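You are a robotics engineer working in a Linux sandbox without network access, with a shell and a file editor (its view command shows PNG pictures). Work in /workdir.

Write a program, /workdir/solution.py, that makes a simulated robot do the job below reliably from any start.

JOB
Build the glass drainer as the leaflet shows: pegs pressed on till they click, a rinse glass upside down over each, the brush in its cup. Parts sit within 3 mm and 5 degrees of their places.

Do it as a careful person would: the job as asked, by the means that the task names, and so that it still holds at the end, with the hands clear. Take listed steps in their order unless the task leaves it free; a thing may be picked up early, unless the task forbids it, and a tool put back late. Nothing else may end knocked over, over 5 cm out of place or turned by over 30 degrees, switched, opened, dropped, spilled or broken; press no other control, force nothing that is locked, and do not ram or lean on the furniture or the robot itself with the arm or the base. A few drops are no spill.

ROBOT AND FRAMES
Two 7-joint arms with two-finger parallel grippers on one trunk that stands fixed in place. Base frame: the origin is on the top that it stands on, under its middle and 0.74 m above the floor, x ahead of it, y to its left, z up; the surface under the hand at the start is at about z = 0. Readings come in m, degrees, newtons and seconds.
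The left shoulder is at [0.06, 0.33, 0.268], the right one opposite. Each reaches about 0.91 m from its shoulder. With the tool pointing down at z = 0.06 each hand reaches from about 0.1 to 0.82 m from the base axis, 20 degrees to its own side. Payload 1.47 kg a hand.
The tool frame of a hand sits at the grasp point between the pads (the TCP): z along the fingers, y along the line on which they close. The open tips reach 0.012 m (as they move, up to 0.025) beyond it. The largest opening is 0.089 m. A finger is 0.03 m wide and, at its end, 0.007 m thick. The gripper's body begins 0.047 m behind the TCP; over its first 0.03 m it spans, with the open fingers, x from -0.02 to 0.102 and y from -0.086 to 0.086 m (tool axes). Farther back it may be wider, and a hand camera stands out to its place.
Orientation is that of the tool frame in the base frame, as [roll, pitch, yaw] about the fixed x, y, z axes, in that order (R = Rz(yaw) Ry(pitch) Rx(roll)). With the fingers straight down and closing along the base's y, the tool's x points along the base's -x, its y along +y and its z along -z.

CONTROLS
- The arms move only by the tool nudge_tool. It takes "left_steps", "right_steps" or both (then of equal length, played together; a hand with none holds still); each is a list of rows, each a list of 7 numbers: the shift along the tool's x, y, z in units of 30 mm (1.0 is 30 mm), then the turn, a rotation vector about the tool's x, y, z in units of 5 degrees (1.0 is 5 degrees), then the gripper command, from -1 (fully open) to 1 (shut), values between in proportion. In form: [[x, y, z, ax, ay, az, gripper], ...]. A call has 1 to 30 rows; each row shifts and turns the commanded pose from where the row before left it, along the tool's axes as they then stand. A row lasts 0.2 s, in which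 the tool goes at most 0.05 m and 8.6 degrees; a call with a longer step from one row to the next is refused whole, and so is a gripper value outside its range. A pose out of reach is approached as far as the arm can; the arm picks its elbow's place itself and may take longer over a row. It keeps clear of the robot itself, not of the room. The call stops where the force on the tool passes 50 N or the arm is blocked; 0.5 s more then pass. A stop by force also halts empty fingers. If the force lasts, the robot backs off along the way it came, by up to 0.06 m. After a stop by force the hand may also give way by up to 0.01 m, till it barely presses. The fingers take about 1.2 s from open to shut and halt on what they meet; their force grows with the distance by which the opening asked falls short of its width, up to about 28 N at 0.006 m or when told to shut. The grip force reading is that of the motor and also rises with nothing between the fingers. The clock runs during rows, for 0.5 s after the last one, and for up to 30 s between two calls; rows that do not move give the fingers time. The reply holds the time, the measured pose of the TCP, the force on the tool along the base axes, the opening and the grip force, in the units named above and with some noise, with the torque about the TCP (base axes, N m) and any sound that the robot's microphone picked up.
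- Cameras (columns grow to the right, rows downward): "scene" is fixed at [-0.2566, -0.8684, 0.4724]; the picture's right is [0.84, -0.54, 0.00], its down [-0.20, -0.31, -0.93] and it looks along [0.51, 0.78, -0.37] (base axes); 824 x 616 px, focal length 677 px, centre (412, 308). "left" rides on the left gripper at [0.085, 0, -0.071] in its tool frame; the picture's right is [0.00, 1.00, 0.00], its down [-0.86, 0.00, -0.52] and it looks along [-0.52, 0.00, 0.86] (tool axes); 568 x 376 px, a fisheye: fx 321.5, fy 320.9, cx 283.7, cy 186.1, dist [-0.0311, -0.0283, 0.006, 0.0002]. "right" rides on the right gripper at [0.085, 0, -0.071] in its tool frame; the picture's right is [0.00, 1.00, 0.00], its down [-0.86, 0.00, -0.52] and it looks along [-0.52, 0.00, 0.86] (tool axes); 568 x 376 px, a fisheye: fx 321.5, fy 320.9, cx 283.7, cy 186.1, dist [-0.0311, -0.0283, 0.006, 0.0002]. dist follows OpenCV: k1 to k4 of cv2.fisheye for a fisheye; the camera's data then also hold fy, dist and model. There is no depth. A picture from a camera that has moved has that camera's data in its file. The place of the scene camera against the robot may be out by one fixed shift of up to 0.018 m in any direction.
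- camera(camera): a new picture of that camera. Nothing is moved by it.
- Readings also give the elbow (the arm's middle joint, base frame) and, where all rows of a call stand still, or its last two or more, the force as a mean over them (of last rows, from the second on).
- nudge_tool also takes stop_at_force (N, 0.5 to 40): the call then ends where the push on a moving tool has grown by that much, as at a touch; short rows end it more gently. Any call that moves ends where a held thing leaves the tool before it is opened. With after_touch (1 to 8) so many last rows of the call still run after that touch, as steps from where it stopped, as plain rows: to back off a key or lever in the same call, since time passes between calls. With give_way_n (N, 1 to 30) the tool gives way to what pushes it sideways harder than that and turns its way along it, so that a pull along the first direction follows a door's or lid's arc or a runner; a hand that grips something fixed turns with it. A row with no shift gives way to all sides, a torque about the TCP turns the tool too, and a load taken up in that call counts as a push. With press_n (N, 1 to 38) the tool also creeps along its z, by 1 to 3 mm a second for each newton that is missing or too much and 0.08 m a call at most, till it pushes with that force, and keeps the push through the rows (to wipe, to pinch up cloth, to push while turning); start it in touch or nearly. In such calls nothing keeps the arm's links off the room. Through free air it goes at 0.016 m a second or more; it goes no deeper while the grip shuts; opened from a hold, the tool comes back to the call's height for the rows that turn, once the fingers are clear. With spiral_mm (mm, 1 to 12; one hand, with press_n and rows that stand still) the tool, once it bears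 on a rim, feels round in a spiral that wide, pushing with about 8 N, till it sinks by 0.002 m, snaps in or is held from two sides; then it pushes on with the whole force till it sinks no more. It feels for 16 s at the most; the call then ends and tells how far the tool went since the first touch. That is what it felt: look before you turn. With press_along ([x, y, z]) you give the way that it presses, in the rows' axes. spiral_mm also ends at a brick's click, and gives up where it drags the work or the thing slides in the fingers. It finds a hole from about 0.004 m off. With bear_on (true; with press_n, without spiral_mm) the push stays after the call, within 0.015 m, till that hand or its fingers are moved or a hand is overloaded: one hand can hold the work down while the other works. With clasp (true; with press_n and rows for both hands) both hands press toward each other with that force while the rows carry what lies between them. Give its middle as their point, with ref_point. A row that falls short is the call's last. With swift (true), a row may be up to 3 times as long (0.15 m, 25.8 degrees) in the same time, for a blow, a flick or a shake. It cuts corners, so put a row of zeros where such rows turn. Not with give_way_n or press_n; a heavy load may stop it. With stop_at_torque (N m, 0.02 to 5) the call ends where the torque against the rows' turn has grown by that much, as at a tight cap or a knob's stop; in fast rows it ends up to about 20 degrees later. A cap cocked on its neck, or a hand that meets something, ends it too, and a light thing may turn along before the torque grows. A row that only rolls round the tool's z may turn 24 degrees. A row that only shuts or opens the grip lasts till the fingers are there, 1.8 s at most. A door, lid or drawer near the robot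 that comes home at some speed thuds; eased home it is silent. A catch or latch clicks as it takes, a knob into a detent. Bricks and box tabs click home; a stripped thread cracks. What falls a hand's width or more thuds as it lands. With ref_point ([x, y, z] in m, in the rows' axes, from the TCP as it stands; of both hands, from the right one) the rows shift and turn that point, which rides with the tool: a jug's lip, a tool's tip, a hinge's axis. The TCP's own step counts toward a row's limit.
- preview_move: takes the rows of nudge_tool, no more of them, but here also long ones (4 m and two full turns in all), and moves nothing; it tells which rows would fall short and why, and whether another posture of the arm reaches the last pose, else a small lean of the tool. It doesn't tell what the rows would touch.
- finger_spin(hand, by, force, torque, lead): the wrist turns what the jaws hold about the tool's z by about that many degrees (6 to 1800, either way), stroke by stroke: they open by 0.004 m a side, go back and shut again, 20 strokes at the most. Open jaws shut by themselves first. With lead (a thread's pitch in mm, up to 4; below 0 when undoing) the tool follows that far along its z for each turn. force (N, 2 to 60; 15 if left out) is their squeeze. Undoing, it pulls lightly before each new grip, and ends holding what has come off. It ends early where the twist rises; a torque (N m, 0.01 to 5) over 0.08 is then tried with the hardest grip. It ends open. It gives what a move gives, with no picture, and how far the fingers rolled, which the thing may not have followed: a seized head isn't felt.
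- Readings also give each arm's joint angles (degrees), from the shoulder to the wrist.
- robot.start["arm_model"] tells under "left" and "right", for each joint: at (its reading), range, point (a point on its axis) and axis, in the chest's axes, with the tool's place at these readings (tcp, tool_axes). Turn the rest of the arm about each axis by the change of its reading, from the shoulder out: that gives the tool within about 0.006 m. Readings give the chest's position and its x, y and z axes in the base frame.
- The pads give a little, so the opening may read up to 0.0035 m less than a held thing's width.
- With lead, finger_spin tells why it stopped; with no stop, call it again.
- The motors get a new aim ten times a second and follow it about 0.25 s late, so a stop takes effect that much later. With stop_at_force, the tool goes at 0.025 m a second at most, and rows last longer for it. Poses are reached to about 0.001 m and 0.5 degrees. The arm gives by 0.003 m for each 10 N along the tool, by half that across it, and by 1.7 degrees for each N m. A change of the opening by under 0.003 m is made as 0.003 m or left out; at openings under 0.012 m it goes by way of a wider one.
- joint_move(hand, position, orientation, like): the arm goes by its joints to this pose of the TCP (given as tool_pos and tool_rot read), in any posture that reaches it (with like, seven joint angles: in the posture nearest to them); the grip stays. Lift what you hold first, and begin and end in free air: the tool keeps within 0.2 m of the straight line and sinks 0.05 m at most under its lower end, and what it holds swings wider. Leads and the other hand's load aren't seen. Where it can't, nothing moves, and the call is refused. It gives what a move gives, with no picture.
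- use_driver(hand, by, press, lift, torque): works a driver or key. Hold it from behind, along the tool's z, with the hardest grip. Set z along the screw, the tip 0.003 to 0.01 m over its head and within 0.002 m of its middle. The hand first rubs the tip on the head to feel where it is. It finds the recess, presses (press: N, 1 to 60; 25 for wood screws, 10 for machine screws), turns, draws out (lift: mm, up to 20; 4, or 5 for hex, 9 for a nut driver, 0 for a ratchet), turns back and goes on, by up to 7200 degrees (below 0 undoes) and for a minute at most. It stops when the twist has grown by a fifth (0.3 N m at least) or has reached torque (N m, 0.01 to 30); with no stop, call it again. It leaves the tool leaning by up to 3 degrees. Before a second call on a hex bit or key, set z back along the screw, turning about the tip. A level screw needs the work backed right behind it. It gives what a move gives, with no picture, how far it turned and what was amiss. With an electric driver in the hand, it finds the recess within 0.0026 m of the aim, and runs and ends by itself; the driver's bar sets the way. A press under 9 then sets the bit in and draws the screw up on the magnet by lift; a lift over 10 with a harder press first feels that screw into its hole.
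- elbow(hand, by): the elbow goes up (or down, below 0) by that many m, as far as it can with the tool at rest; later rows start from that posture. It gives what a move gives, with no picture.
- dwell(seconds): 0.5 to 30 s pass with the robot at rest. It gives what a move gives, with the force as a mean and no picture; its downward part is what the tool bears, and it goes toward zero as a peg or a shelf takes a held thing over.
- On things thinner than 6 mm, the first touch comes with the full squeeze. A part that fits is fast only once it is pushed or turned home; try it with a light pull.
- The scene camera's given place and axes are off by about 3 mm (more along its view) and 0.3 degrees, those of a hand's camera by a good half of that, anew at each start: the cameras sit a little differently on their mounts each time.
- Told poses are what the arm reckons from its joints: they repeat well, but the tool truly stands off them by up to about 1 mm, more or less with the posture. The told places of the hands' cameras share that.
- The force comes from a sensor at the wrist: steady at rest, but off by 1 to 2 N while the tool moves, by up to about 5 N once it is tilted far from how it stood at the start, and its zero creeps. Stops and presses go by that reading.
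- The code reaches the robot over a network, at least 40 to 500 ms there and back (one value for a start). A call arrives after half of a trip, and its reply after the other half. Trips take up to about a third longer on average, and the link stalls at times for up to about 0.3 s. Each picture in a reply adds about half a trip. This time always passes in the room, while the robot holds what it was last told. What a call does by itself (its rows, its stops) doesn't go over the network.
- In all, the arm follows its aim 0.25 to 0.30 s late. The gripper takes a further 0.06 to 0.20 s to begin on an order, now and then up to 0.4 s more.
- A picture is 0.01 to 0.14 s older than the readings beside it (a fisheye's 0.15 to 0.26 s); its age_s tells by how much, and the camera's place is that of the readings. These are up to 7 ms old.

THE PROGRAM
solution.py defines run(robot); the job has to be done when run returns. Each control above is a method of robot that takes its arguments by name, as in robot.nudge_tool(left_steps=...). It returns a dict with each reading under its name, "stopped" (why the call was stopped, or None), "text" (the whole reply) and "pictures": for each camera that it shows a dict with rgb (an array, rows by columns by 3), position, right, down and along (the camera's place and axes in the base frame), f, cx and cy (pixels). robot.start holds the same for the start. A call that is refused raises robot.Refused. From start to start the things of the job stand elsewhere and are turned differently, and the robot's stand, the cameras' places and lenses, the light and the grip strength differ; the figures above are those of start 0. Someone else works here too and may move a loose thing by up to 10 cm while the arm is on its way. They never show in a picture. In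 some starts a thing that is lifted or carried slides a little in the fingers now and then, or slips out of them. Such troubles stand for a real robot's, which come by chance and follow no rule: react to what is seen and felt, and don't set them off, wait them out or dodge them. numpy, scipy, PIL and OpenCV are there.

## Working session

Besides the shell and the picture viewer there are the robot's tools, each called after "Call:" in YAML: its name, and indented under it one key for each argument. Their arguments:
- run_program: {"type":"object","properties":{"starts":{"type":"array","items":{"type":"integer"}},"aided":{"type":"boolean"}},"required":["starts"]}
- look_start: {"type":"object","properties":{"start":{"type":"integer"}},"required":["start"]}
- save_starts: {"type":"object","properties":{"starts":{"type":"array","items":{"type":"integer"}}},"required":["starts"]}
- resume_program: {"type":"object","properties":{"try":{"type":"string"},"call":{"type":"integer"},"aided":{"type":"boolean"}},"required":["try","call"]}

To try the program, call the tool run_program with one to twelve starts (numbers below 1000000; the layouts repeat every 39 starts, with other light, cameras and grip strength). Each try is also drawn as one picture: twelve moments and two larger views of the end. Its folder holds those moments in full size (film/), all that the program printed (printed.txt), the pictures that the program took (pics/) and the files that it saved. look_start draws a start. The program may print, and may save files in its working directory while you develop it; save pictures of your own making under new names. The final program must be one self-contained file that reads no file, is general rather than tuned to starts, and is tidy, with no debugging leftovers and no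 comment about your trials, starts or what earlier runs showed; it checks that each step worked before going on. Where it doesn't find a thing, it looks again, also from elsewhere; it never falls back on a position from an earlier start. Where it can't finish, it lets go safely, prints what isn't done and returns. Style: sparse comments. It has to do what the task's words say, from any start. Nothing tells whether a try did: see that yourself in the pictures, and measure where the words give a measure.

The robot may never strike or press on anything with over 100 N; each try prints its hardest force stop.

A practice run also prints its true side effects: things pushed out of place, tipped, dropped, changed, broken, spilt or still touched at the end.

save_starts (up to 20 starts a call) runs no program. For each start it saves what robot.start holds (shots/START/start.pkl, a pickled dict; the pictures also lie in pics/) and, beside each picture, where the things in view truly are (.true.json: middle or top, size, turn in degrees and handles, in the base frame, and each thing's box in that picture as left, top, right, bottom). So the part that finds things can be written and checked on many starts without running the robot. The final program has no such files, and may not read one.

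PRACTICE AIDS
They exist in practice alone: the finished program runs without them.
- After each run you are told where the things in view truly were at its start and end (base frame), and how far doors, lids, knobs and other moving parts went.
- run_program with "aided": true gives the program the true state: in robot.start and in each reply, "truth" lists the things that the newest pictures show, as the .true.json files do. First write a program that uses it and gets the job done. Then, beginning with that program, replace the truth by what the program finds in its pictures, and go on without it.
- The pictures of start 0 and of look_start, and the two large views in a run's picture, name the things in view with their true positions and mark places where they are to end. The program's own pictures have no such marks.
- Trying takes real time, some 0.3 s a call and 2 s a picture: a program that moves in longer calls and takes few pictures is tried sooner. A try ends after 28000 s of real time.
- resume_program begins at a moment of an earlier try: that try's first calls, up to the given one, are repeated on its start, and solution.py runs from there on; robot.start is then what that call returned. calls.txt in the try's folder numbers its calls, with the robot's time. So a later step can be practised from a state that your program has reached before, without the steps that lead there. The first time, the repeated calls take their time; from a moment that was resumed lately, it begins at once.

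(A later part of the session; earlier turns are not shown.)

View /workdir/view/t.jpg

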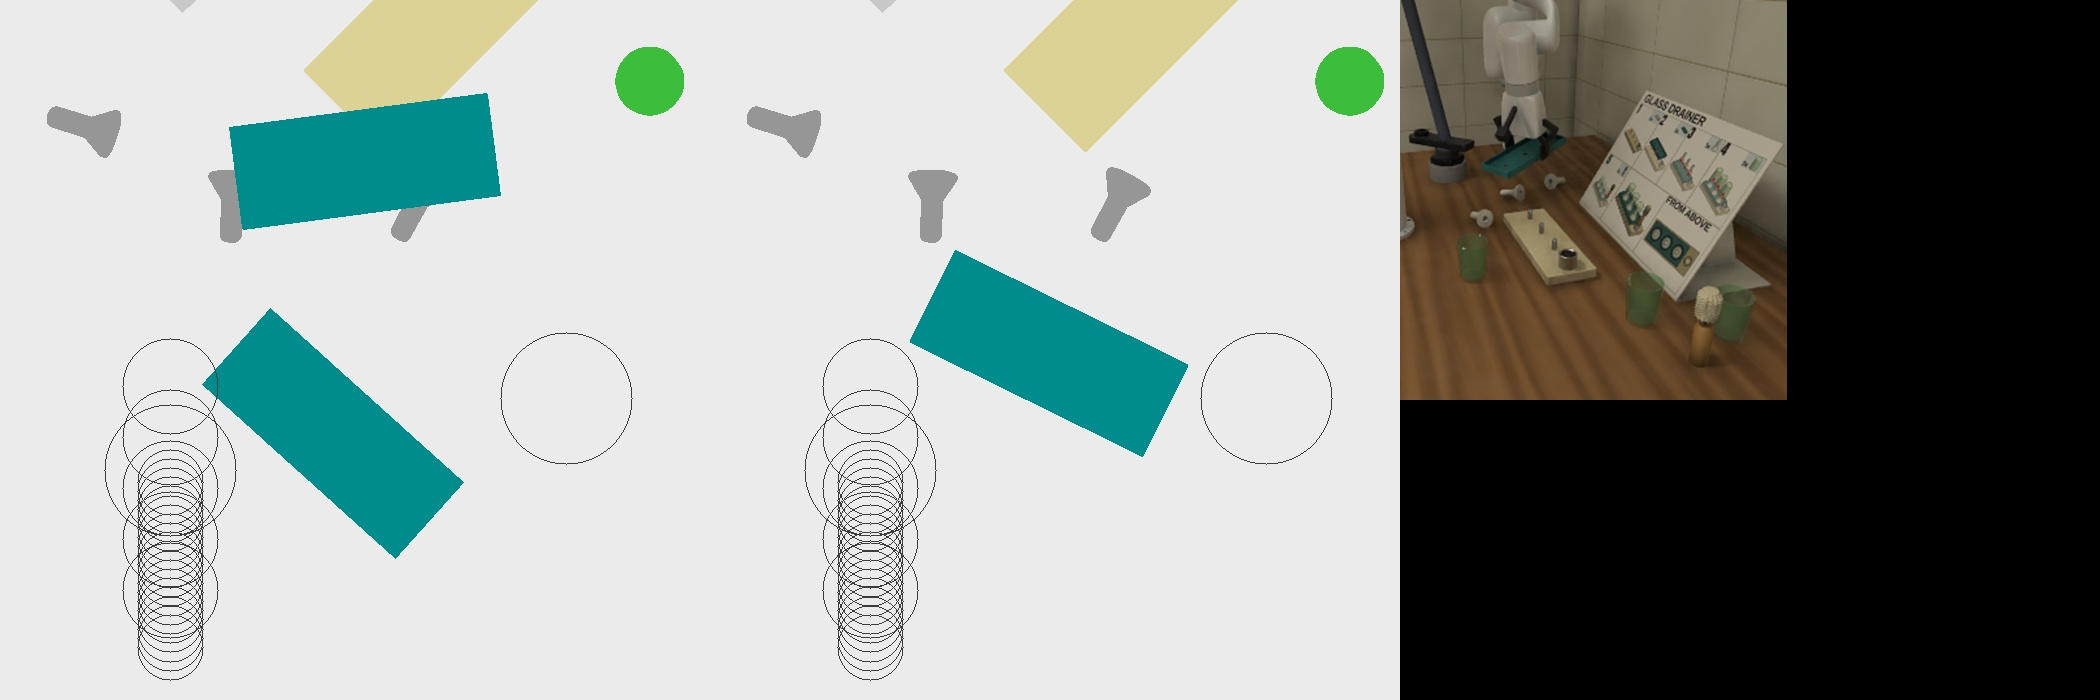

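```bash
cd /workdir && sed -n '84,135p' runs/019_start5/dev.txt | cut -c1-260 | uniq -c | cut -c5-; echo; sed -n '30,90p' runs/019_start7/dev.txt | cut -c1-300 | grep -v 'confirm\|lowered'
```

```text
  1   #311 confirm glass ev 0.98 moved 1.0 0.0deg err[1.1, 0.3, 0.0] tilt 0/0
  1   #314 confirm glass ev 0.96 moved 0.1 0.0deg err[1.1, 0.3, 0.0] tilt 0/0
  1   #316 t519 clasp glass 0.0547 [0.221 0.056 0.07 ]
  1   #329 hold glass moved [5.0, 0.1, -6.8] 2.9deg err[1.3, -0.3, 0.6] tilt 82/81 was err[4.1, 7.6, 1.5] tilt 83/81
  1   #331 t549 clasp glass 0.05 [0.336 0.134 0.248]
  1   #344 hold glass moved [-0.3, -0.2, 4.0] 0.3deg err[-0.3, -0.3, 2.2] tilt 180/179 was err[-0.8, -0.3, 6.2] tilt 180/179
  1   #344 base moved [0.3, 0.3, 0.0] 0.0deg match 0.91 err[0.2, 0.8, -15.0] -0.0deg
  1 #348 t573 nudge l lower<insert {'stop_at_force': 3} p[0.3629, 0.1352, 0.0992] F[-0.6, -0.1, -0.4] w0.0496 stopped in row 4 (left hand): touch
  1   lowered 3.1
  1 #349 t576 nudge l insert<seat {'press_n': 7} p[0.3629, 0.1346, 0.0986] F[-1.5, -0.5, 5.1] w0.0496 
  1   inserted True 2.5
  1   #357 inspect match 0.87 err[-0.2, 0.7, -15.0] -0.1deg g2 [-1.6, 1.9] true [-1.4, 1.4]
  1 MISHAP unseated glass True
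  1 == #357 t586 advance ('glass', 2)
  1   way right glass [0.365 0.136 0.061] tilt 0  cost 0.0
  1   #369 confirm glass ev 0.13 moved 0.0 0.0deg err[1.2, -0.5, -0.5] tilt 180/180
  1   #372 confirm glass ev 0.17 moved 0.0 0.0deg err[1.2, -0.5, -0.5] tilt 180/180
  1   #374 t613 clasp glass 0.0496 [0.365 0.135 0.092]
  1 #376 t615 joint r swing_to<<genexpr>  p[0.3652, 0.136, 0.167] F[-0.1, -0.5, -0.8] w0.0048 stopped (right hand): the held thing left the tool
  1 MISHAP the glass slipped from the right hand
  1 #406 REFUSED it found no way there; nothing moved {'hand': 'left', 'position': [0.329, 0.349, 0.549], 'orientation': [21.226, -30.729, 66.775], 'like': [6.449, -34.154, -47.305, 157.468, 104.629, 120.0, -83.518]} [[16.8, -13.3, -32.1, 127.0, 70.8, 102.0, -80.3
  1 #407 REFUSED it found no way there; nothing moved {'hand': 'left', 'position': [0.329, 0.349, 0.549], 'orientation': [21.226, -30.729, 66.775], 'like': [6.449, -34.154, -47.305, 157.468, 104.629, 120.0, -83.518]} [[12.5, -24.0, -40.4, 142.2, 87.4, 110.5, -82.1
  1 #481 searched 16 ba[0.397,0.17] le[0.637,0.079] gl[0.39,-0.147] br[0.316,-0.061] gl[0.128,0.127] missing ['glass']
  1 == #481 t762 advance ('glass', 2)
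  1   way right glass [0.128 0.127 0.036] tilt 0 second cost 0.0
  1   #492 confirm glass ev 0.98 moved 0.7 0.0deg err[0.4, 0.4, 0.0] tilt 0/0
  1   #495 confirm glass ev 0.97 moved 0.3 0.0deg err[0.6, 0.7, 0.0] tilt 0/0
  1   #497 t799 clasp glass 0.056 [0.128 0.128 0.07 ]
  1 #499 POSTURE OFF 0.035 [[78.0, -2.0, 3.0, 64.0, 0.0, 66.0, 51.0], [78.0, 5.0, 3.0, 54.0, -0.0, 49.0, 51.0]]
  1 #499 t803 joint r swing_to<<genexpr>  p[0.1275, 0.1276, 0.1447] F[0.1, -0.8, -0.9] w0.0 stopped (right hand): the held thing left the tool
  1 MISHAP the glass slipped from the right hand
  1 #573 POSTURE OFF 0.538 [[-107.0, -85.0, -9.0, 53.0, -38.0, 135.0, -106.0], [40.0, -80.0, 12.0, 53.0, 38.0, 131.0, 97.0]]
  1 MISHAP the right arm did not get where it was sent
  1 MISHAP the right arm finds no free way
  2 MISHAP the left arm finds no free way
  1 #577 searched 15 ba[0.397,0.17] le[0.637,0.079] gl[0.39,-0.15] br[0.316,-0.061] gl86[0.173,0.031] missing ['glass']
  1 == #577 t980 advance ('glass', 2)
  1   way right glass [ 0.39  -0.15   0.036] tilt 0 second cost 0.0
 10 MISHAP the right arm finds no free way
  1 #645 searched 13 ba[0.397,0.17] le[0.637,0.079] gl[0.39,-0.15] br[0.316,-0.061] gl86[0.172,0.034] missing ['glass']
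  1 == #645 t1092 advance ('glass', 2)
  1   way right glass [ 0.39  -0.15   0.036] tilt 0 second cost 0.0

  #139 t226 clasp peg 0.0168 [0.488 0.422 0.051]
  #146 hold peg moved [0.2, 0.0, -0.2] 0.2deg err[0.4, 0.2, 0.0] tilt 0/0 was err[0.6, 0.3, -0.2] tilt 0/0
  #146 base moved [0.5, 0.5, 0.0] 0.0deg match 0.88 err[0.5, 0.0, -15.0] 0.0deg
#149 t238 nudge l lower<insert {'stop_at_force': 4} p[0.2212, 0.1351, 0.092] F[0.4, 0.1, -0.2] w0.0168 stopped in row 3 (left hand): touch
#150 t242 nudge l insert<seat {'press_n': 30, 'spiral_mm': 4} p[0.2207, 0.1355, 0.0767] F[0.3, 0.0, 1.2] w0.0168 the left tool went since the first touch: [-0.0004, 0.0002, -0.0126] heard: snap stopped in row 3 (left hand): it sank and bears again, or is held from two sides
  inserted True 0.4
  #158 inspect match 0.95 err[-0.5, 0.9, -15.0] -0.1deg
== #158 t252 advance ('peg', 1)
  way left peg [0.366 0.15  0.014] tilt 15 stop [0.44 0.36] cost 5.1
  #169 t272 clasp peg 0.0168 [0.355 0.132 0.029]
  #177 hold peg moved [0.0, 0.0, 0.0] 0.0deg err[0.6, 0.8, 1.3] tilt 18/18 was err[0.6, 0.8, 1.3] tilt 18/18
#181 t288 nudge l lower<set_down {'stop_at_force': 3} p[0.4431, 0.3639, 0.0544] F[-1.0, -0.7, -0.8] w0.0168 stopped in row 7 (left hand): touch
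== #185 t291 advance ('peg', 1)
  way left peg [0.442 0.362 0.028] tilt 0  cost 1.4
  #197 t309 clasp peg 0.0168 [0.442 0.364 0.05 ]
  #203 hold peg moved [-0.1, -0.1, 0.0] 0.0deg err[0.6, 0.6, -0.6] tilt 0/0 was err[0.7, 0.6, -0.6] tilt 0/0
  #203 base moved [0.0, -0.8, 0.0] 0.0deg match 0.85 err[-0.5, 0.1, -15.0] -0.1deg
#206 t321 nudge l lower<insert {'stop_at_force': 4} p[0.27, 0.1851, 0.0902] F[-0.1, 0.0, 1.0] w0.0168 stopped in row 3 (left hand): touch
#207 t325 nudge l insert<seat {'press_n': 30, 'spiral_mm': 4} p[0.2703, 0.1851, 0.0749] F[0.4, -0.4, 1.2] w0.0168 the left tool went since the first touch: [0.0002, 0.0002, -0.013] heard: snap stopped in row 3 (left hand): it sank and bears again, or is held from two sides
  inserted True -1.6
  #215 inspect match 0.92 err[0.2, 0.1, -15.0] -0.0deg
== #215 t335 advance ('peg', 0)
  way right brush [0.119 0.159 0.06 ] tilt 0 stop [ 0.32 -0.24] cost 1.0
  #230 t371 clasp brush 0.0316 [0.118 0.158 0.112]
  #238 hold brush moved [-1.5, -0.1, -0.1] 0.4deg err[-2.8, -0.2, -0.5] tilt 0/1 was err[-1.3, 0.0, -0.7] tilt 0/1
#242 t387 nudge r lower<set_down {'stop_at_force': 3} p[0.3222, -0.2397, 0.1125] F[0.0, 0.0, 0.0] w0.0316 stopped in row 7 (right hand): touch
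== #246 t390 advance ('peg', 0)
  way right peg [0.15  0.249 0.014] tilt 15 stop [ 0.23 -0.11] cost 6.6
#258 t426 nudge r take<build {'stop_at_force': 6} p[0.154, 0.2538, 0.0445] F[0.0, -0.2, -0.2] w0.04 right hand out of reach, approached as far as the arm can: row 3 (row 3: the arm would meet the robot's body
MISHAP the right arm stopped short
== #260 t428 advance ('peg', 0)
MISHAP no peg was found that can be brought to the base
== #267 t439 advance ('peg', 0)
  way right peg [0.152 0.249 0.014] tilt 15 stop [ 0.23 -0.11] cost 6.6
#279 t475 nudge r take<build {'stop_at_force': 6} p[0.1536, 0.2542, 0.0444] F[0.0, 0.2, -0.1] w0.04 right hand out of reach, approached as far as the arm can: row 3 (row 3: the arm would meet the robot's body
MISHAP the right arm stopped short
== #289 t489 advance ('peg', 0)
  way right peg [0.152 0.248 0.014] tilt 15 stop [ 0.23 -0.11] cost 6.9
#301 t522 nudge r take<build {'stop_at_force': 6} p[0.1545, 0.2538, 0.0417] F[-0.1, 0.2, 0.3] w0.04 right hand out of reach, approached as far as the arm can: row 3 (row 3: the arm would meet the robot's body
MISHAP the right arm stopped short
== #303 t524 advance ('peg', 0)
MISHAP no peg was found that can be brought to the base
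== #313 t538 advance ('peg', 0)
  way right peg [0.15  0.247 0.014] tilt 15 stop [ 0.23 -0.11] cost 6.6
```

```bash
cd /workdir && for r in runs/019_*; do echo $r; grep -E 'hold glass|base moved|lowered|inserted|inspect.* g[0-9]' $r/dev.txt | awk '/hold glass/{h=$0} /base moved/{b=$0} /lowered/{l=$2} /inserted/{i=$3} /inspect/{ if (h!="") print h " | " b " | " l " " i " | " $0; h=""}' | sed -E 's/ +#[0-9]+ (hold glass|base) moved//g; s/tilt 180\///g; s/match [0-9.-]+//g; s/#[0-9]+ inspect//; s/, -15.0//g; s/, 0.0\]/]/g; s/deg//g; s/, /,/g; s/ +/ /g'; done | cut -c1-260
```

```text
runs/019_start1
 [-0.5,0.1,-0.0] 0.3 err[-0.5,0.2,0.5] 180 was err[-0.2,0.6,0.5] 180 | [-0.0,-1.2] 0.1 err[-1.5,-0.2] -0.0 | 1.5 1.5 | err[-0.6,-0.4] 0.2 g2 [-1.6,0.6] true [-2.1,-0.7]
 [-0.1,0.0,-0.0] 0.3 err[0.5,-0.9,0.5] 179 was err[0.5,-0.8,0.5] 179 | [0.0,1.0] 0.1 err[-0.6,0.5] 0.1 | 2.0 2.0 | err[-1.6,0.1] 0.2 g2 [-1.3,-1.0] true [-2.1,-0.7] g1 [-0.3,-0.1] true [-0.7,0.7]
 [-0.3,0.1] 0.1 err[0.8,-0.0,0.6] 179 was err[0.9,0.3,0.6] 179 | [1.9,0.0] 0.0 err[0.3,0.1] 0.2 | 1.7 1.7 | err[-0.2,-0.1] 0.3 g2 [-0.8,-0.3] true [-2.1,-0.7] g1 [-0.6,1.0] true [-0.7,0.7] g0 [0.1,1.1] true [0.0]
runs/019_start10
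 [0.4,0.1,1.6] 0.4 err[-0.1,-0.2,-0.0] 180 was err[-0.4,-0.1,1.6] 180 | [-0.5,1.3] 0.3 err[-1.5,1.0] -0.4 | 0.6 0.6 | err[-1.8,0.8] -0.1 g2 [-0.1,0.2] true [-2.1,0.7]
 [-0.1,-0.1,0.4] 0.2 err[-0.2,-0.6,1.5] 180 was err[-0.4,-0.6,1.9] 180 | [-0.6,0.2] 0.0 err[-2.4,1.0] -0.1 | 1.9 1.9 | err[-1.6,0.3] -0.2 g2 [-0.9,0.1] true [-2.1,0.7] g1 [-2.2,0.9] true [-2.1,2.1]
 [0.7,0.1,0.8] 0.6 err[0.3,0.7,-0.2] tilt 179/180 was err[-0.3,0.3,0.7] 180 | [0.3,0.7] 0.1 err[-1.4,1.0] -0.3 | 0.8 0.8 | err[-1.7,0.9] -0.2 g2 [-1.7,-0.3] true [-2.1,0.7] g1 [-2.3] true [-2.1,2.1] g0 [0.5,-0.6] true [-0.0,1.4]
 [-0.4,-0.1,-0.1] 0.6 err[-0.7,-0.3,0.3] tilt 179/180 was err[-0.3,-0.1,0.2] 180 | [-0.0,-0.2] 0.1 err[-1.2,0.7] -0.1 | 1.0 1.0 | err[-1.8] -0.2 g2 [0.1,-0.1] true [-2.1,0.7] g1 [-1.4,0.3] true [-1.4,1.4]
 [0.3,0.1,0.1] 0.3 err[0.8,0.3,-0.6] 180 was err[0.4,0.2,-0.5] 180 | [0.6,1.0] 0.1 err[-1.2,1.0] -0.3 | -0.0 -0.0 | err[-1.6,0.5] -0.2 g2 [-1.5,-0.0] true [-2.1,0.7] g1 [-1.8,-0.4] true [-1.4,1.4] g0 [0.4,0.4] true [-0.7,2.1]
runs/019_start11
 [-0.6,0.1,-0.8] 0.1 err[1.4,0.5,0.8] 180 was err[1.7,1.0,0.1] 180 | [0.0,0.3] 0.1 err[0.1,1.4] -0.1 | 1.3 1.3 | err[0.7,1.2] -0.1 g2 [0.9,0.7] true [0.7,2.1]
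 [0.4,0.1,-1.1] 0.4 err[0.3,-0.5,-0.4] 180 was err[0.0,-0.7,-1.5] 180 | [0.0,0.0] 0.1 err[0.7,1.2] -0.2 | 1.1 1.1 | err[1.0,0.8] -0.1 g2 [1.0,1.2] true [0.7,2.1] g1 [-0.9,0.5] true [-1.4,1.4]
 [-0.0,-0.0,-1.2] 1.0 err[1.1,1.0] tilt 179/179 was err[1.1,1.0,-1.2] 179 | [-1.5,-0.1] 0.1 err[-0.6,0.7] -0.2 | 0.7 0.7 | err[0.6,0.8] -0.1 g2 [0.3,1.1] true [0.7,2.1] g1 [-1.0,0.4] true [-1.4,1.4] g0 [-0.6,-0.4] true [0.7,0.7]
runs/019_start16
 [-0.2,0.1,-0.1] 0.1 err[-0.3,-0.1,0.5] 180 was err[-0.1,0.0,0.4] 180 | [-0.3,0.3] 0.0 err[0.7,0.6] -0.1 | 1.2 1.2 | err[0.6,0.4] 0.0 g2 [0.5,1.2] true [0.0,1.4]
 [-0.3,0.1,-0.7] 0.2 err[-0.1,0.2,1.1] 179 was err[0.0,0.5,0.5] 179 | [0.0,0.8] 0.2 err[0.6,1.2] -0.1 | 1.6 1.6 | err[0.9,0.7] -0.0 g2 [0.2,1.3] true [-0.0,1.4] g1 [-0.1,0.7] true [-0.0,1.4]
 [-0.1,0.1] 0.0 err[-0.2,-0.5,0.3] 180 was err[-0.2,-0.3,0.4] 180 | [0.6,0.2] 0.0 err[1.5,0.9] -0.1 | 1.0 1.0 | err[1.0,1.0] 0.1 g2 [0.3,1.0] true [0.0,1.4] g1 [0.1,1.2] true [0.0,1.4] g0 [0.3,0.3] true [0.7,0.7]
runs/019_start21
 [-0.2,-0.0,0.5] 0.2 err[0.7,0.7,1.2] 179 was err[0.8,0.8,1.7] 179 | [0.0,0.3] 0.0 err[0.1,-0.4] 0.1 | 1.8 1.8 | err[-0.1,-0.8] 0.2 g2 [1.0,-0.9] true [0.7,-0.7]
 [0.3,0.1,0.6] 0.2 err[-0.1,0.5,1.1] 180 was err[0.2,0.6,1.8] 180 | [0.6,-0.0] 0.2 err[0.5,-0.8] -0.0 | 1.8 1.8 | err[0.1,-0.9] 0.1 g2 [1.0,-1.2] true [0.7,-0.7] g1 [0.4,-0.9] true [0.0]
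 [0.2,0.2,-0.2] 0.2 err[1.0,-0.4,-1.2] 180 was err[1.4,-0.4,-1.4] 180 | [0.1,1.0] 0.2 err[0.2,0.2] -0.1 | 0.0 0.0 | err[0.5,-0.5] 0.1 g2 [2.2,0.2] true [0.7,-0.7] g1 [0.9,-0.2] true [0.0] g0 [0.0,-0.8] true [-0.0,-1.4]
runs/019_start29
 [-0.1,-0.0,0.8] 0.2 err[1.1,0.2,2.0] tilt 179/179 was err[1.1,0.3,2.8] tilt 179/179 | [0.2,0.1] 0.0 err[-0.3,1.5] -0.0 | 2.8 2.8 | err[-1.0,0.5] -0.0 g2 [-0.0,0.5] true [0.0]
 [0.1,-0.1,-1.6] 0.6 err[-0.3,0.6,-0.7] tilt 179/176 was err[-0.2,0.7,-2.2] 176 | [0.4,-0.6] 0.0 err[-0.6,-0.1] -0.0 | 1.8 1.8 | err[-0.6,0.4] -0.0 g2 [-0.2,1.0] true [0.0] g1 [0.7,-0.2] true [0.7,-0.7]
 [2.9,-0.4,4.6] 0.6 err[1.1,-0.2,1.5] tilt 179/179 was err[-1.2,1.7,6.1] 179 | [0.3,0.8] 0.2 err[-0.3,1.2] -0.2 | 1.9 1.9 | err[-0.5,1.0] -0.2 g2 [-0.0,1.0] true [0.0] g1 [0.4,-0.8] true [0.7,-0.7] g0 [-1.4,1.5] true [-0.7,0.7]
runs/019_start3
 [0.5,0.1,0.2] 0.3 err[0.3,-0.9,0.4] 179 was err[-0.1,-1.1,0.7] 179 | [0.2,-0.5] 0.0 err[0.3,1.5] -0.2 | 0.9 0.9 | err[0.3,1.8] -0.1 g2 [0.1,0.6] true [0.0]
 [-0.1,0.1,0.2] 0.0 err[0.5,-0.5,0.5] 180 was err[0.5,-0.3,0.7] 180 | [0.0,1.1] 0.1 err[0.3,2.9] -0.2 | 1.0 1.0 | err[0.2,1.8] -0.1 g2 [-0.0,0.5] true [0.0] g1 [0.2,2.1] true [-0.0,1.4]
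 [-0.7,0.1,-1.3] 0.2 err[0.2,-0.7,-0.6] 179 was err[0.5,-0.1,-1.8] 179 | [0.0,0.4] 0.0 err[0.2,2.1] -0.1 | -0.2 -0.2 | err[-0.0,1.9] -0.2 g2 [-0.2,0.2] true [0.0] g1 [0.5,2.0] true [-0.0,1.4] g0 [0.9,0.8] true [0.7,0.7]
runs/019_start4
 [-1.2,0.2,-1.6] 0.9 err[0.8,-0.5,0.3] tilt 179/180 was err[1.6,0.5,-1.3] 180 | [0.0,1.4] 0.1 err[-0.5,1.3] 0.0 | 0.8 0.8 | err[-1.3,0.9] 0.1 g2 [-0.6,0.9] true [-1.4,1.4]
 [-1.4,0.1,3.4] 2.4 err[0.8,0.3,1.6] tilt 178/178 was err[-0.4,-0.5,5.0] 178 | [-0.8,-0.0] 0.1 err[-2.1,0.9] -0.0 | 2.0 2.0 | err[-2.0,0.7] -0.1 g2 [-0.3,0.4] true [-1.4,1.4] g1 [-0.2,-0.5] true [-1.4,-0.0]
 [-0.3,0.1,-0.6] 0.1 err[1.1,0.4,0.7] 179 was err[1.1,0.7,0.1] 179 | [1.3,0.6] 0.2 err[-0.7,1.3] 0.1 | 1.6 1.6 | err[-1.0,1.0] 0.1 g2 [-2.1,1.0] true [-1.4,1.4] g1 [-1.0,0.3] true [-1.4] g0 [0.0,1.3] true [-0.7,0.7]
runs/019_start5
 [-0.3,-0.2,4.0] 0.3 err[-0.3,-0.3,2.2] 179 was err[-0.8,-0.3,6.2] 179 | [0.3,0.3] 0.0 err[0.2,0.8] -0.0 | 3.1 2.5 | err[-0.2,0.7] -0.1 g2 [-1.6,1.9] true [-1.4,1.4]
runs/019_start6
 [-0.1,0.2,-0.3] 0.1 err[-0.3,0.2,-0.3] 179 was err[-0.1,0.2,-0.5] 179 | [-0.2,-0.4] 0.1 err[-0.5,-0.3] 0.0 | 2.7 2.7 | err[-0.3,-0.4] 0.2 g2 [0.5,-0.5] true [0.7,-0.7]
 [-0.3,0.1,0.1] 0.7 err[-0.5,-0.3,0.2] tilt 179/177 was err[-0.1,-0.5,0.4] 177 | [-0.3,0.6] 0.0 err[-0.6,0.2] 0.2 | 2.2 2.2 | err[-0.7,0.1] 0.0 g2 [0.3,-0.3] true [0.7,-0.7] g1 [-0.2,-0.5] true [0.0]
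 [-0.7,-0.1,0.3] 0.3 err[0.5,-1.0,0.7] 180 was err[0.9,-1.6,1.0] 180 | [-0.4,-0.1] 0.0 err[-1.1] 0.0 | 1.4 1.4 | err[-0.4,0.1] 0.1 g2 [0.1,-0.2] true [0.7,-0.7] g1 [-0.4,-0.3] true [0.0] g0 [-0.5,0.4] true [-0.7,-0.7]
runs/019_start7
runs/019_start9
 [-0.1,0.1,-0.0] 0.1 err[-0.3,0.2,-1.2] 180 was err[-0.2,0.4,-1.2] 180 | [-0.6,1.0] 0.2 err[0.8,0.6] -0.1 | -0.4 -0.4 | err[1.3,0.8] 0.1 g2 [0.6,0.6] true [0.7,0.7]
 [0.2,0.2,0.4] 0.5 err[0.1,0.4,-0.2] 180 was err[0.4,0.5,0.2] 180 | [-0.1,-0.6,-0.0] 0.0 err[1.2,0.2] 0.1 | 0.5 0.5 | err[1.9,-0.2] 0.1 g2 [0.4,1.1] true [0.7,0.7] g1 [0.3,1.1] true [0.7,0.7]
 [0.6,0.1,0.1] 0.6 err[-0.0,0.8,-0.9] tilt 179/179 was err[0.5,1.1,-0.8] 179 | [-0.6,0.6] 0.1 err[1.3,0.3] -0.0 | -0.3 -0.3 | err[1.8,-0.1] 0.1 g2 [-0.3,0.9] true [0.7,0.7] g1 [0.6,1.0] true [0.7,0.7] g0 [1.7,1.2] true [1.4,1.4]
```

```bash
cd /workdir; ls; wc -l src/*.py dev/*; cat dev/build.sh
```

```text
__pycache__
dev
pics
runs
shots
solution.py
src
start0
view
     92 src/10_math.py
     88 src/20_kin.py
    199 src/30_parts.py
    138 src/40_space.py
    147 src/50_plan.py
    190 src/55_ways.py
    208 src/60_view.py
    159 src/65_body.py
    313 src/70_fit.py
    156 src/75_sight.py
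    249 src/80_job.py
     19 dev/brush.py
      3 dev/build.sh
     18 dev/bundle.py
     36 dev/caps.py
     80 dev/data.py
     30 dev/det.py
     22 dev/fk0.py
     44 dev/geo.py
    130 dev/hook_log.py
     33 dev/hook_x.py
     26 dev/insp.py
    179 dev/k.py
     39 dev/layouts.py
     39 dev/mini.py
     16 dev/mont.py
     37 dev/offline.py
     13 dev/reloc.py
  13094 dev/res.pkl
     28 dev/resid.py
     16 dev/resid2.py
     16 dev/resid3.py
      9 dev/sheet.py
      3 dev/show.sh
     35 dev/single.py
      4 dev/summary.sh
     10 dev/top.py
  15918 total
#!/bin/bash
# usage: dev/build.sh [hook ...]
cd /workdir; cat src/*.py > solution.py; for h in "$@"; do cat dev/hook_$h.py >> solution.py; done; python3 -m py_compile solution.py && wc -l solution.py
```

```bash
cd /workdir; cat src/00*.py src/10_math.py src/20_kin.py 2>/dev/null
```

```text
import itertools
from contextlib import suppress

import cv2
import numpy as np
from scipy.spatial import ConvexHull
from scipy.spatial.transform import Rotation

X, Y, Z = np.eye(3)
HANDS = ("left", "right")
rad, deg, norm = np.radians, np.degrees, np.linalg.norm


# ---------------------------------------------------------------- poses

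def other(hand):
    return "right" if hand == "left" else "left"


def unit(v):
    return v / (norm(v, axis=-1, keepdims=True) + 1e-12)


def wrap(a):
    return (a + np.pi) % (2 * np.pi) - np.pi


def rot(axis, angle):
    """Rotation matrices about base axis 0, 1 or 2, for any array of angles."""
    c, s = np.cos(angle), np.sin(angle)
    i, j = (axis + 1) % 3, (axis + 2) % 3
    R = np.zeros(np.shape(angle) + (3, 3))
    R[..., axis, axis] = 1
    R[..., i, i] = R[..., j, j] = c
    R[..., i, j], R[..., j, i] = -s, s
    return R


def pose(p=(0, 0, 0), R=np.eye(3)):
    T = np.zeros(np.broadcast_shapes(np.shape(p)[:-1], np.shape(R)[:-2]) + (4, 4))
    T[..., :3, :3], T[..., :3, 3], T[..., 3, 3] = R, p, 1
    return T


def turn(axis, degrees):
    return pose(R=rot(axis, rad(degrees)))


def spin(rotvec):
    return pose(R=Rotation.from_rotvec(rotvec).as_matrix())


def inv(T):
    return np.linalg.inv(T)


def apply(T, points):
    return np.asarray(points) @ T[:3, :3].T + T[:3, 3]


def rotvec(T):
    return Rotation.from_matrix(T[..., :3, :3]).as_rotvec()


def gap(A, B):
    """Distance and angle (degrees) between two poses."""
    return norm(A[:3, 3] - B[:3, 3]), deg(norm(rotvec(inv(A) @ B)))


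def between(A, B, t):
    return pose(A[:3, 3] + t * (B[:3, 3] - A[:3, 3]), (A @ spin(t * rotvec(inv(A) @ B)))[:3, :3])


def heading(v):
    return deg(np.arctan2(v[1], v[0]))


def lean(T):
    """Degrees between a pose's z axis and the vertical."""
    return deg(np.arccos(np.clip(T[2, 2], -1, 1)))


def swing(a, b):
    """The least turn that takes direction a to direction b."""
    axis = np.cross(a, b)
    if norm(axis) < 1e-9:
        axis = np.cross(a, X if abs(a[0]) < 0.9 else Y)
    return spin(unit(axis) * np.arccos(np.clip(unit(a) @ unit(b), -1, 1)))


DOWN = turn(0, 180)


# ---------------------------------------------------------------- arm kinematics

SHOULDER = {"left": np.array([0.06, 0.33, 0.268]), "right": np.array([0.06, -0.33, 0.268])}
LINK_SHIFT = np.array([(0, 0, 0), (0, 0, 0), (0, -0.293, 0), (0.0525, 0, 0),
                       (0.0775, -0.3425, 0), (0, 0, 0), (0.076, 0.097, 0)])
LINK_TWIST = rot(0, rad([0, -90, 90, 90, 90, 90, -90]))
TOOL_LENGTH = 0.1498
JOINT_SIGN = {"left": np.array([-1, 1, -1, -1, -1, 1, -1]), "right": np.array([1, 1, 1, -1, 1, 1, 1])}
JOINT_ZERO = np.array([0, 0, 0, 180, 0, 0, 0])
Q_MIN = rad([-175, -116, -175, -1, -175, -95, -175])
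Q_MAX = rad([175, 118, 175, 157, 175, 178, 175])


def from_reading(hand, angles):
    return rad(JOINT_SIGN[hand] * np.array(angles) + JOINT_ZERO)


def to_reading(hand, q):
    return (deg(q) - JOINT_ZERO) * JOINT_SIGN[hand]


def link_poses(hand, q):
    """Poses (..., 7, 4, 4) of six links and the tool."""
    steps = pose(LINK_SHIFT, LINK_TWIST @ rot(2, q))
    steps[..., 0, :3, 3] = SHOULDER[hand]
    for i in range(1, 7):
        steps[..., i, :, :] = steps[..., i - 1, :, :] @ steps[..., i, :, :]
    steps[..., 6, :3, 3] += TOOL_LENGTH * steps[..., 6, :3, 2]
    return steps


def tool_pose(hand, q):
    return link_poses(hand, q)[..., 6, :, :]


def jacobian(links):
    axes, points = links[..., :3, 2], links[..., :3, 3]
    return np.concatenate([np.cross(axes, points[..., 6:, :] - points), axes], -1).swapaxes(-1, -2)


def postures(hand, T, step=4.0, margin=8.0):
    """All postures for the tool poses T (n, 4, 4), swept over the last joint: (pose index, joints)."""
    q7 = rad(np.arange(-174, 175, step))
    R6 = T[:, None, :3, :3] @ (rot(2, -q7) @ LINK_TWIST[6].T)
    span = (T[:, :3, 3] - TOOL_LENGTH * T[:, :3, 2] - SHOULDER[hand])[:, None] - R6 @ LINK_SHIFT[6]
    up, out, drop, fore = 0.293, 0.0525, 0.0775, 0.3425
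    a, b = 2 * (out * drop - up * fore), 2 * (out * fore + up * drop)
    cos = ((span ** 2).sum(-1) - up ** 2 - out ** 2 - drop ** 2 - fore ** 2) / np.hypot(a, b)
    q4 = np.arctan2(b, a) - np.arccos(np.clip(cos, -1, 1))
    side = drop + out * np.cos(q4) + up * np.sin(q4)
    along = fore + out * np.sin(q4) - up * np.cos(q4)
    local = np.einsum("nkij,nki->nkj", R6, span)
    n, k = np.nonzero((abs(cos) < 1) & (abs(local[..., 2]) < side))
    q4, side, along, local, R6, q7 = q4[n, k], side[n, k], along[n, k], local[n, k], R6[n, k], q7[k]
    found = []
    first = np.arcsin(local[:, 2] / side)
    for q5 in (first, wrap(np.pi - first)):
        q6 = wrap(np.arctan2(along, side * np.cos(q5)) - np.arctan2(local[:, 1], local[:, 0]))
        wrist = LINK_TWIST[3] @ rot(2, q4) @ LINK_TWIST[4] @ rot(2, q5) @ LINK_TWIST[5] @ rot(2, q6)
        R3 = R6 @ wrist.swapaxes(1, 2)
        q1, q3 = np.arctan2(R3[:, 1, 2], R3[:, 0, 2]), np.arctan2(R3[:, 2, 1], -R3[:, 2, 0])
        q2 = np.arccos(np.clip(R3[:, 2, 2], -1, 1))
        found.append(np.stack([q1, q2, q3, q4, q5, q6, q7], 1))
        found.append(np.stack([wrap(q1 + np.pi), -q2, wrap(q3 + np.pi), q4, q5, q6, q7], 1))
    q, n = np.concatenate(found), np.tile(n, 4)
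    keep = within_limits(q, margin)
    return n[keep], q[keep]


def within_limits(q, margin):
    return ((q > Q_MIN + rad(margin)) & (q < Q_MAX - rad(margin))).all(-1)


def follow(hand, q, T):
    """Postures (n, 7) near q that reach the poses T, and whether they do."""
    q = np.array(q)
    for _ in range(7):
        links = link_poses(hand, q)
        tool = links[:, 6]
        error = np.concatenate([T[..., :3, 3] - tool[:, :3, 3], rotvec(T @ inv(tool))], 1)
        if abs(error).max() < 2e-5:
            break
        J = jacobian(links)
        step = J.swapaxes(1, 2) @ np.linalg.solve(J @ J.swapaxes(1, 2) + 1e-5 * np.eye(6), error[..., None])
        q += np.clip(step[..., 0], -0.3, 0.3)
    return q, abs(error).max(1) < 3e-4
```

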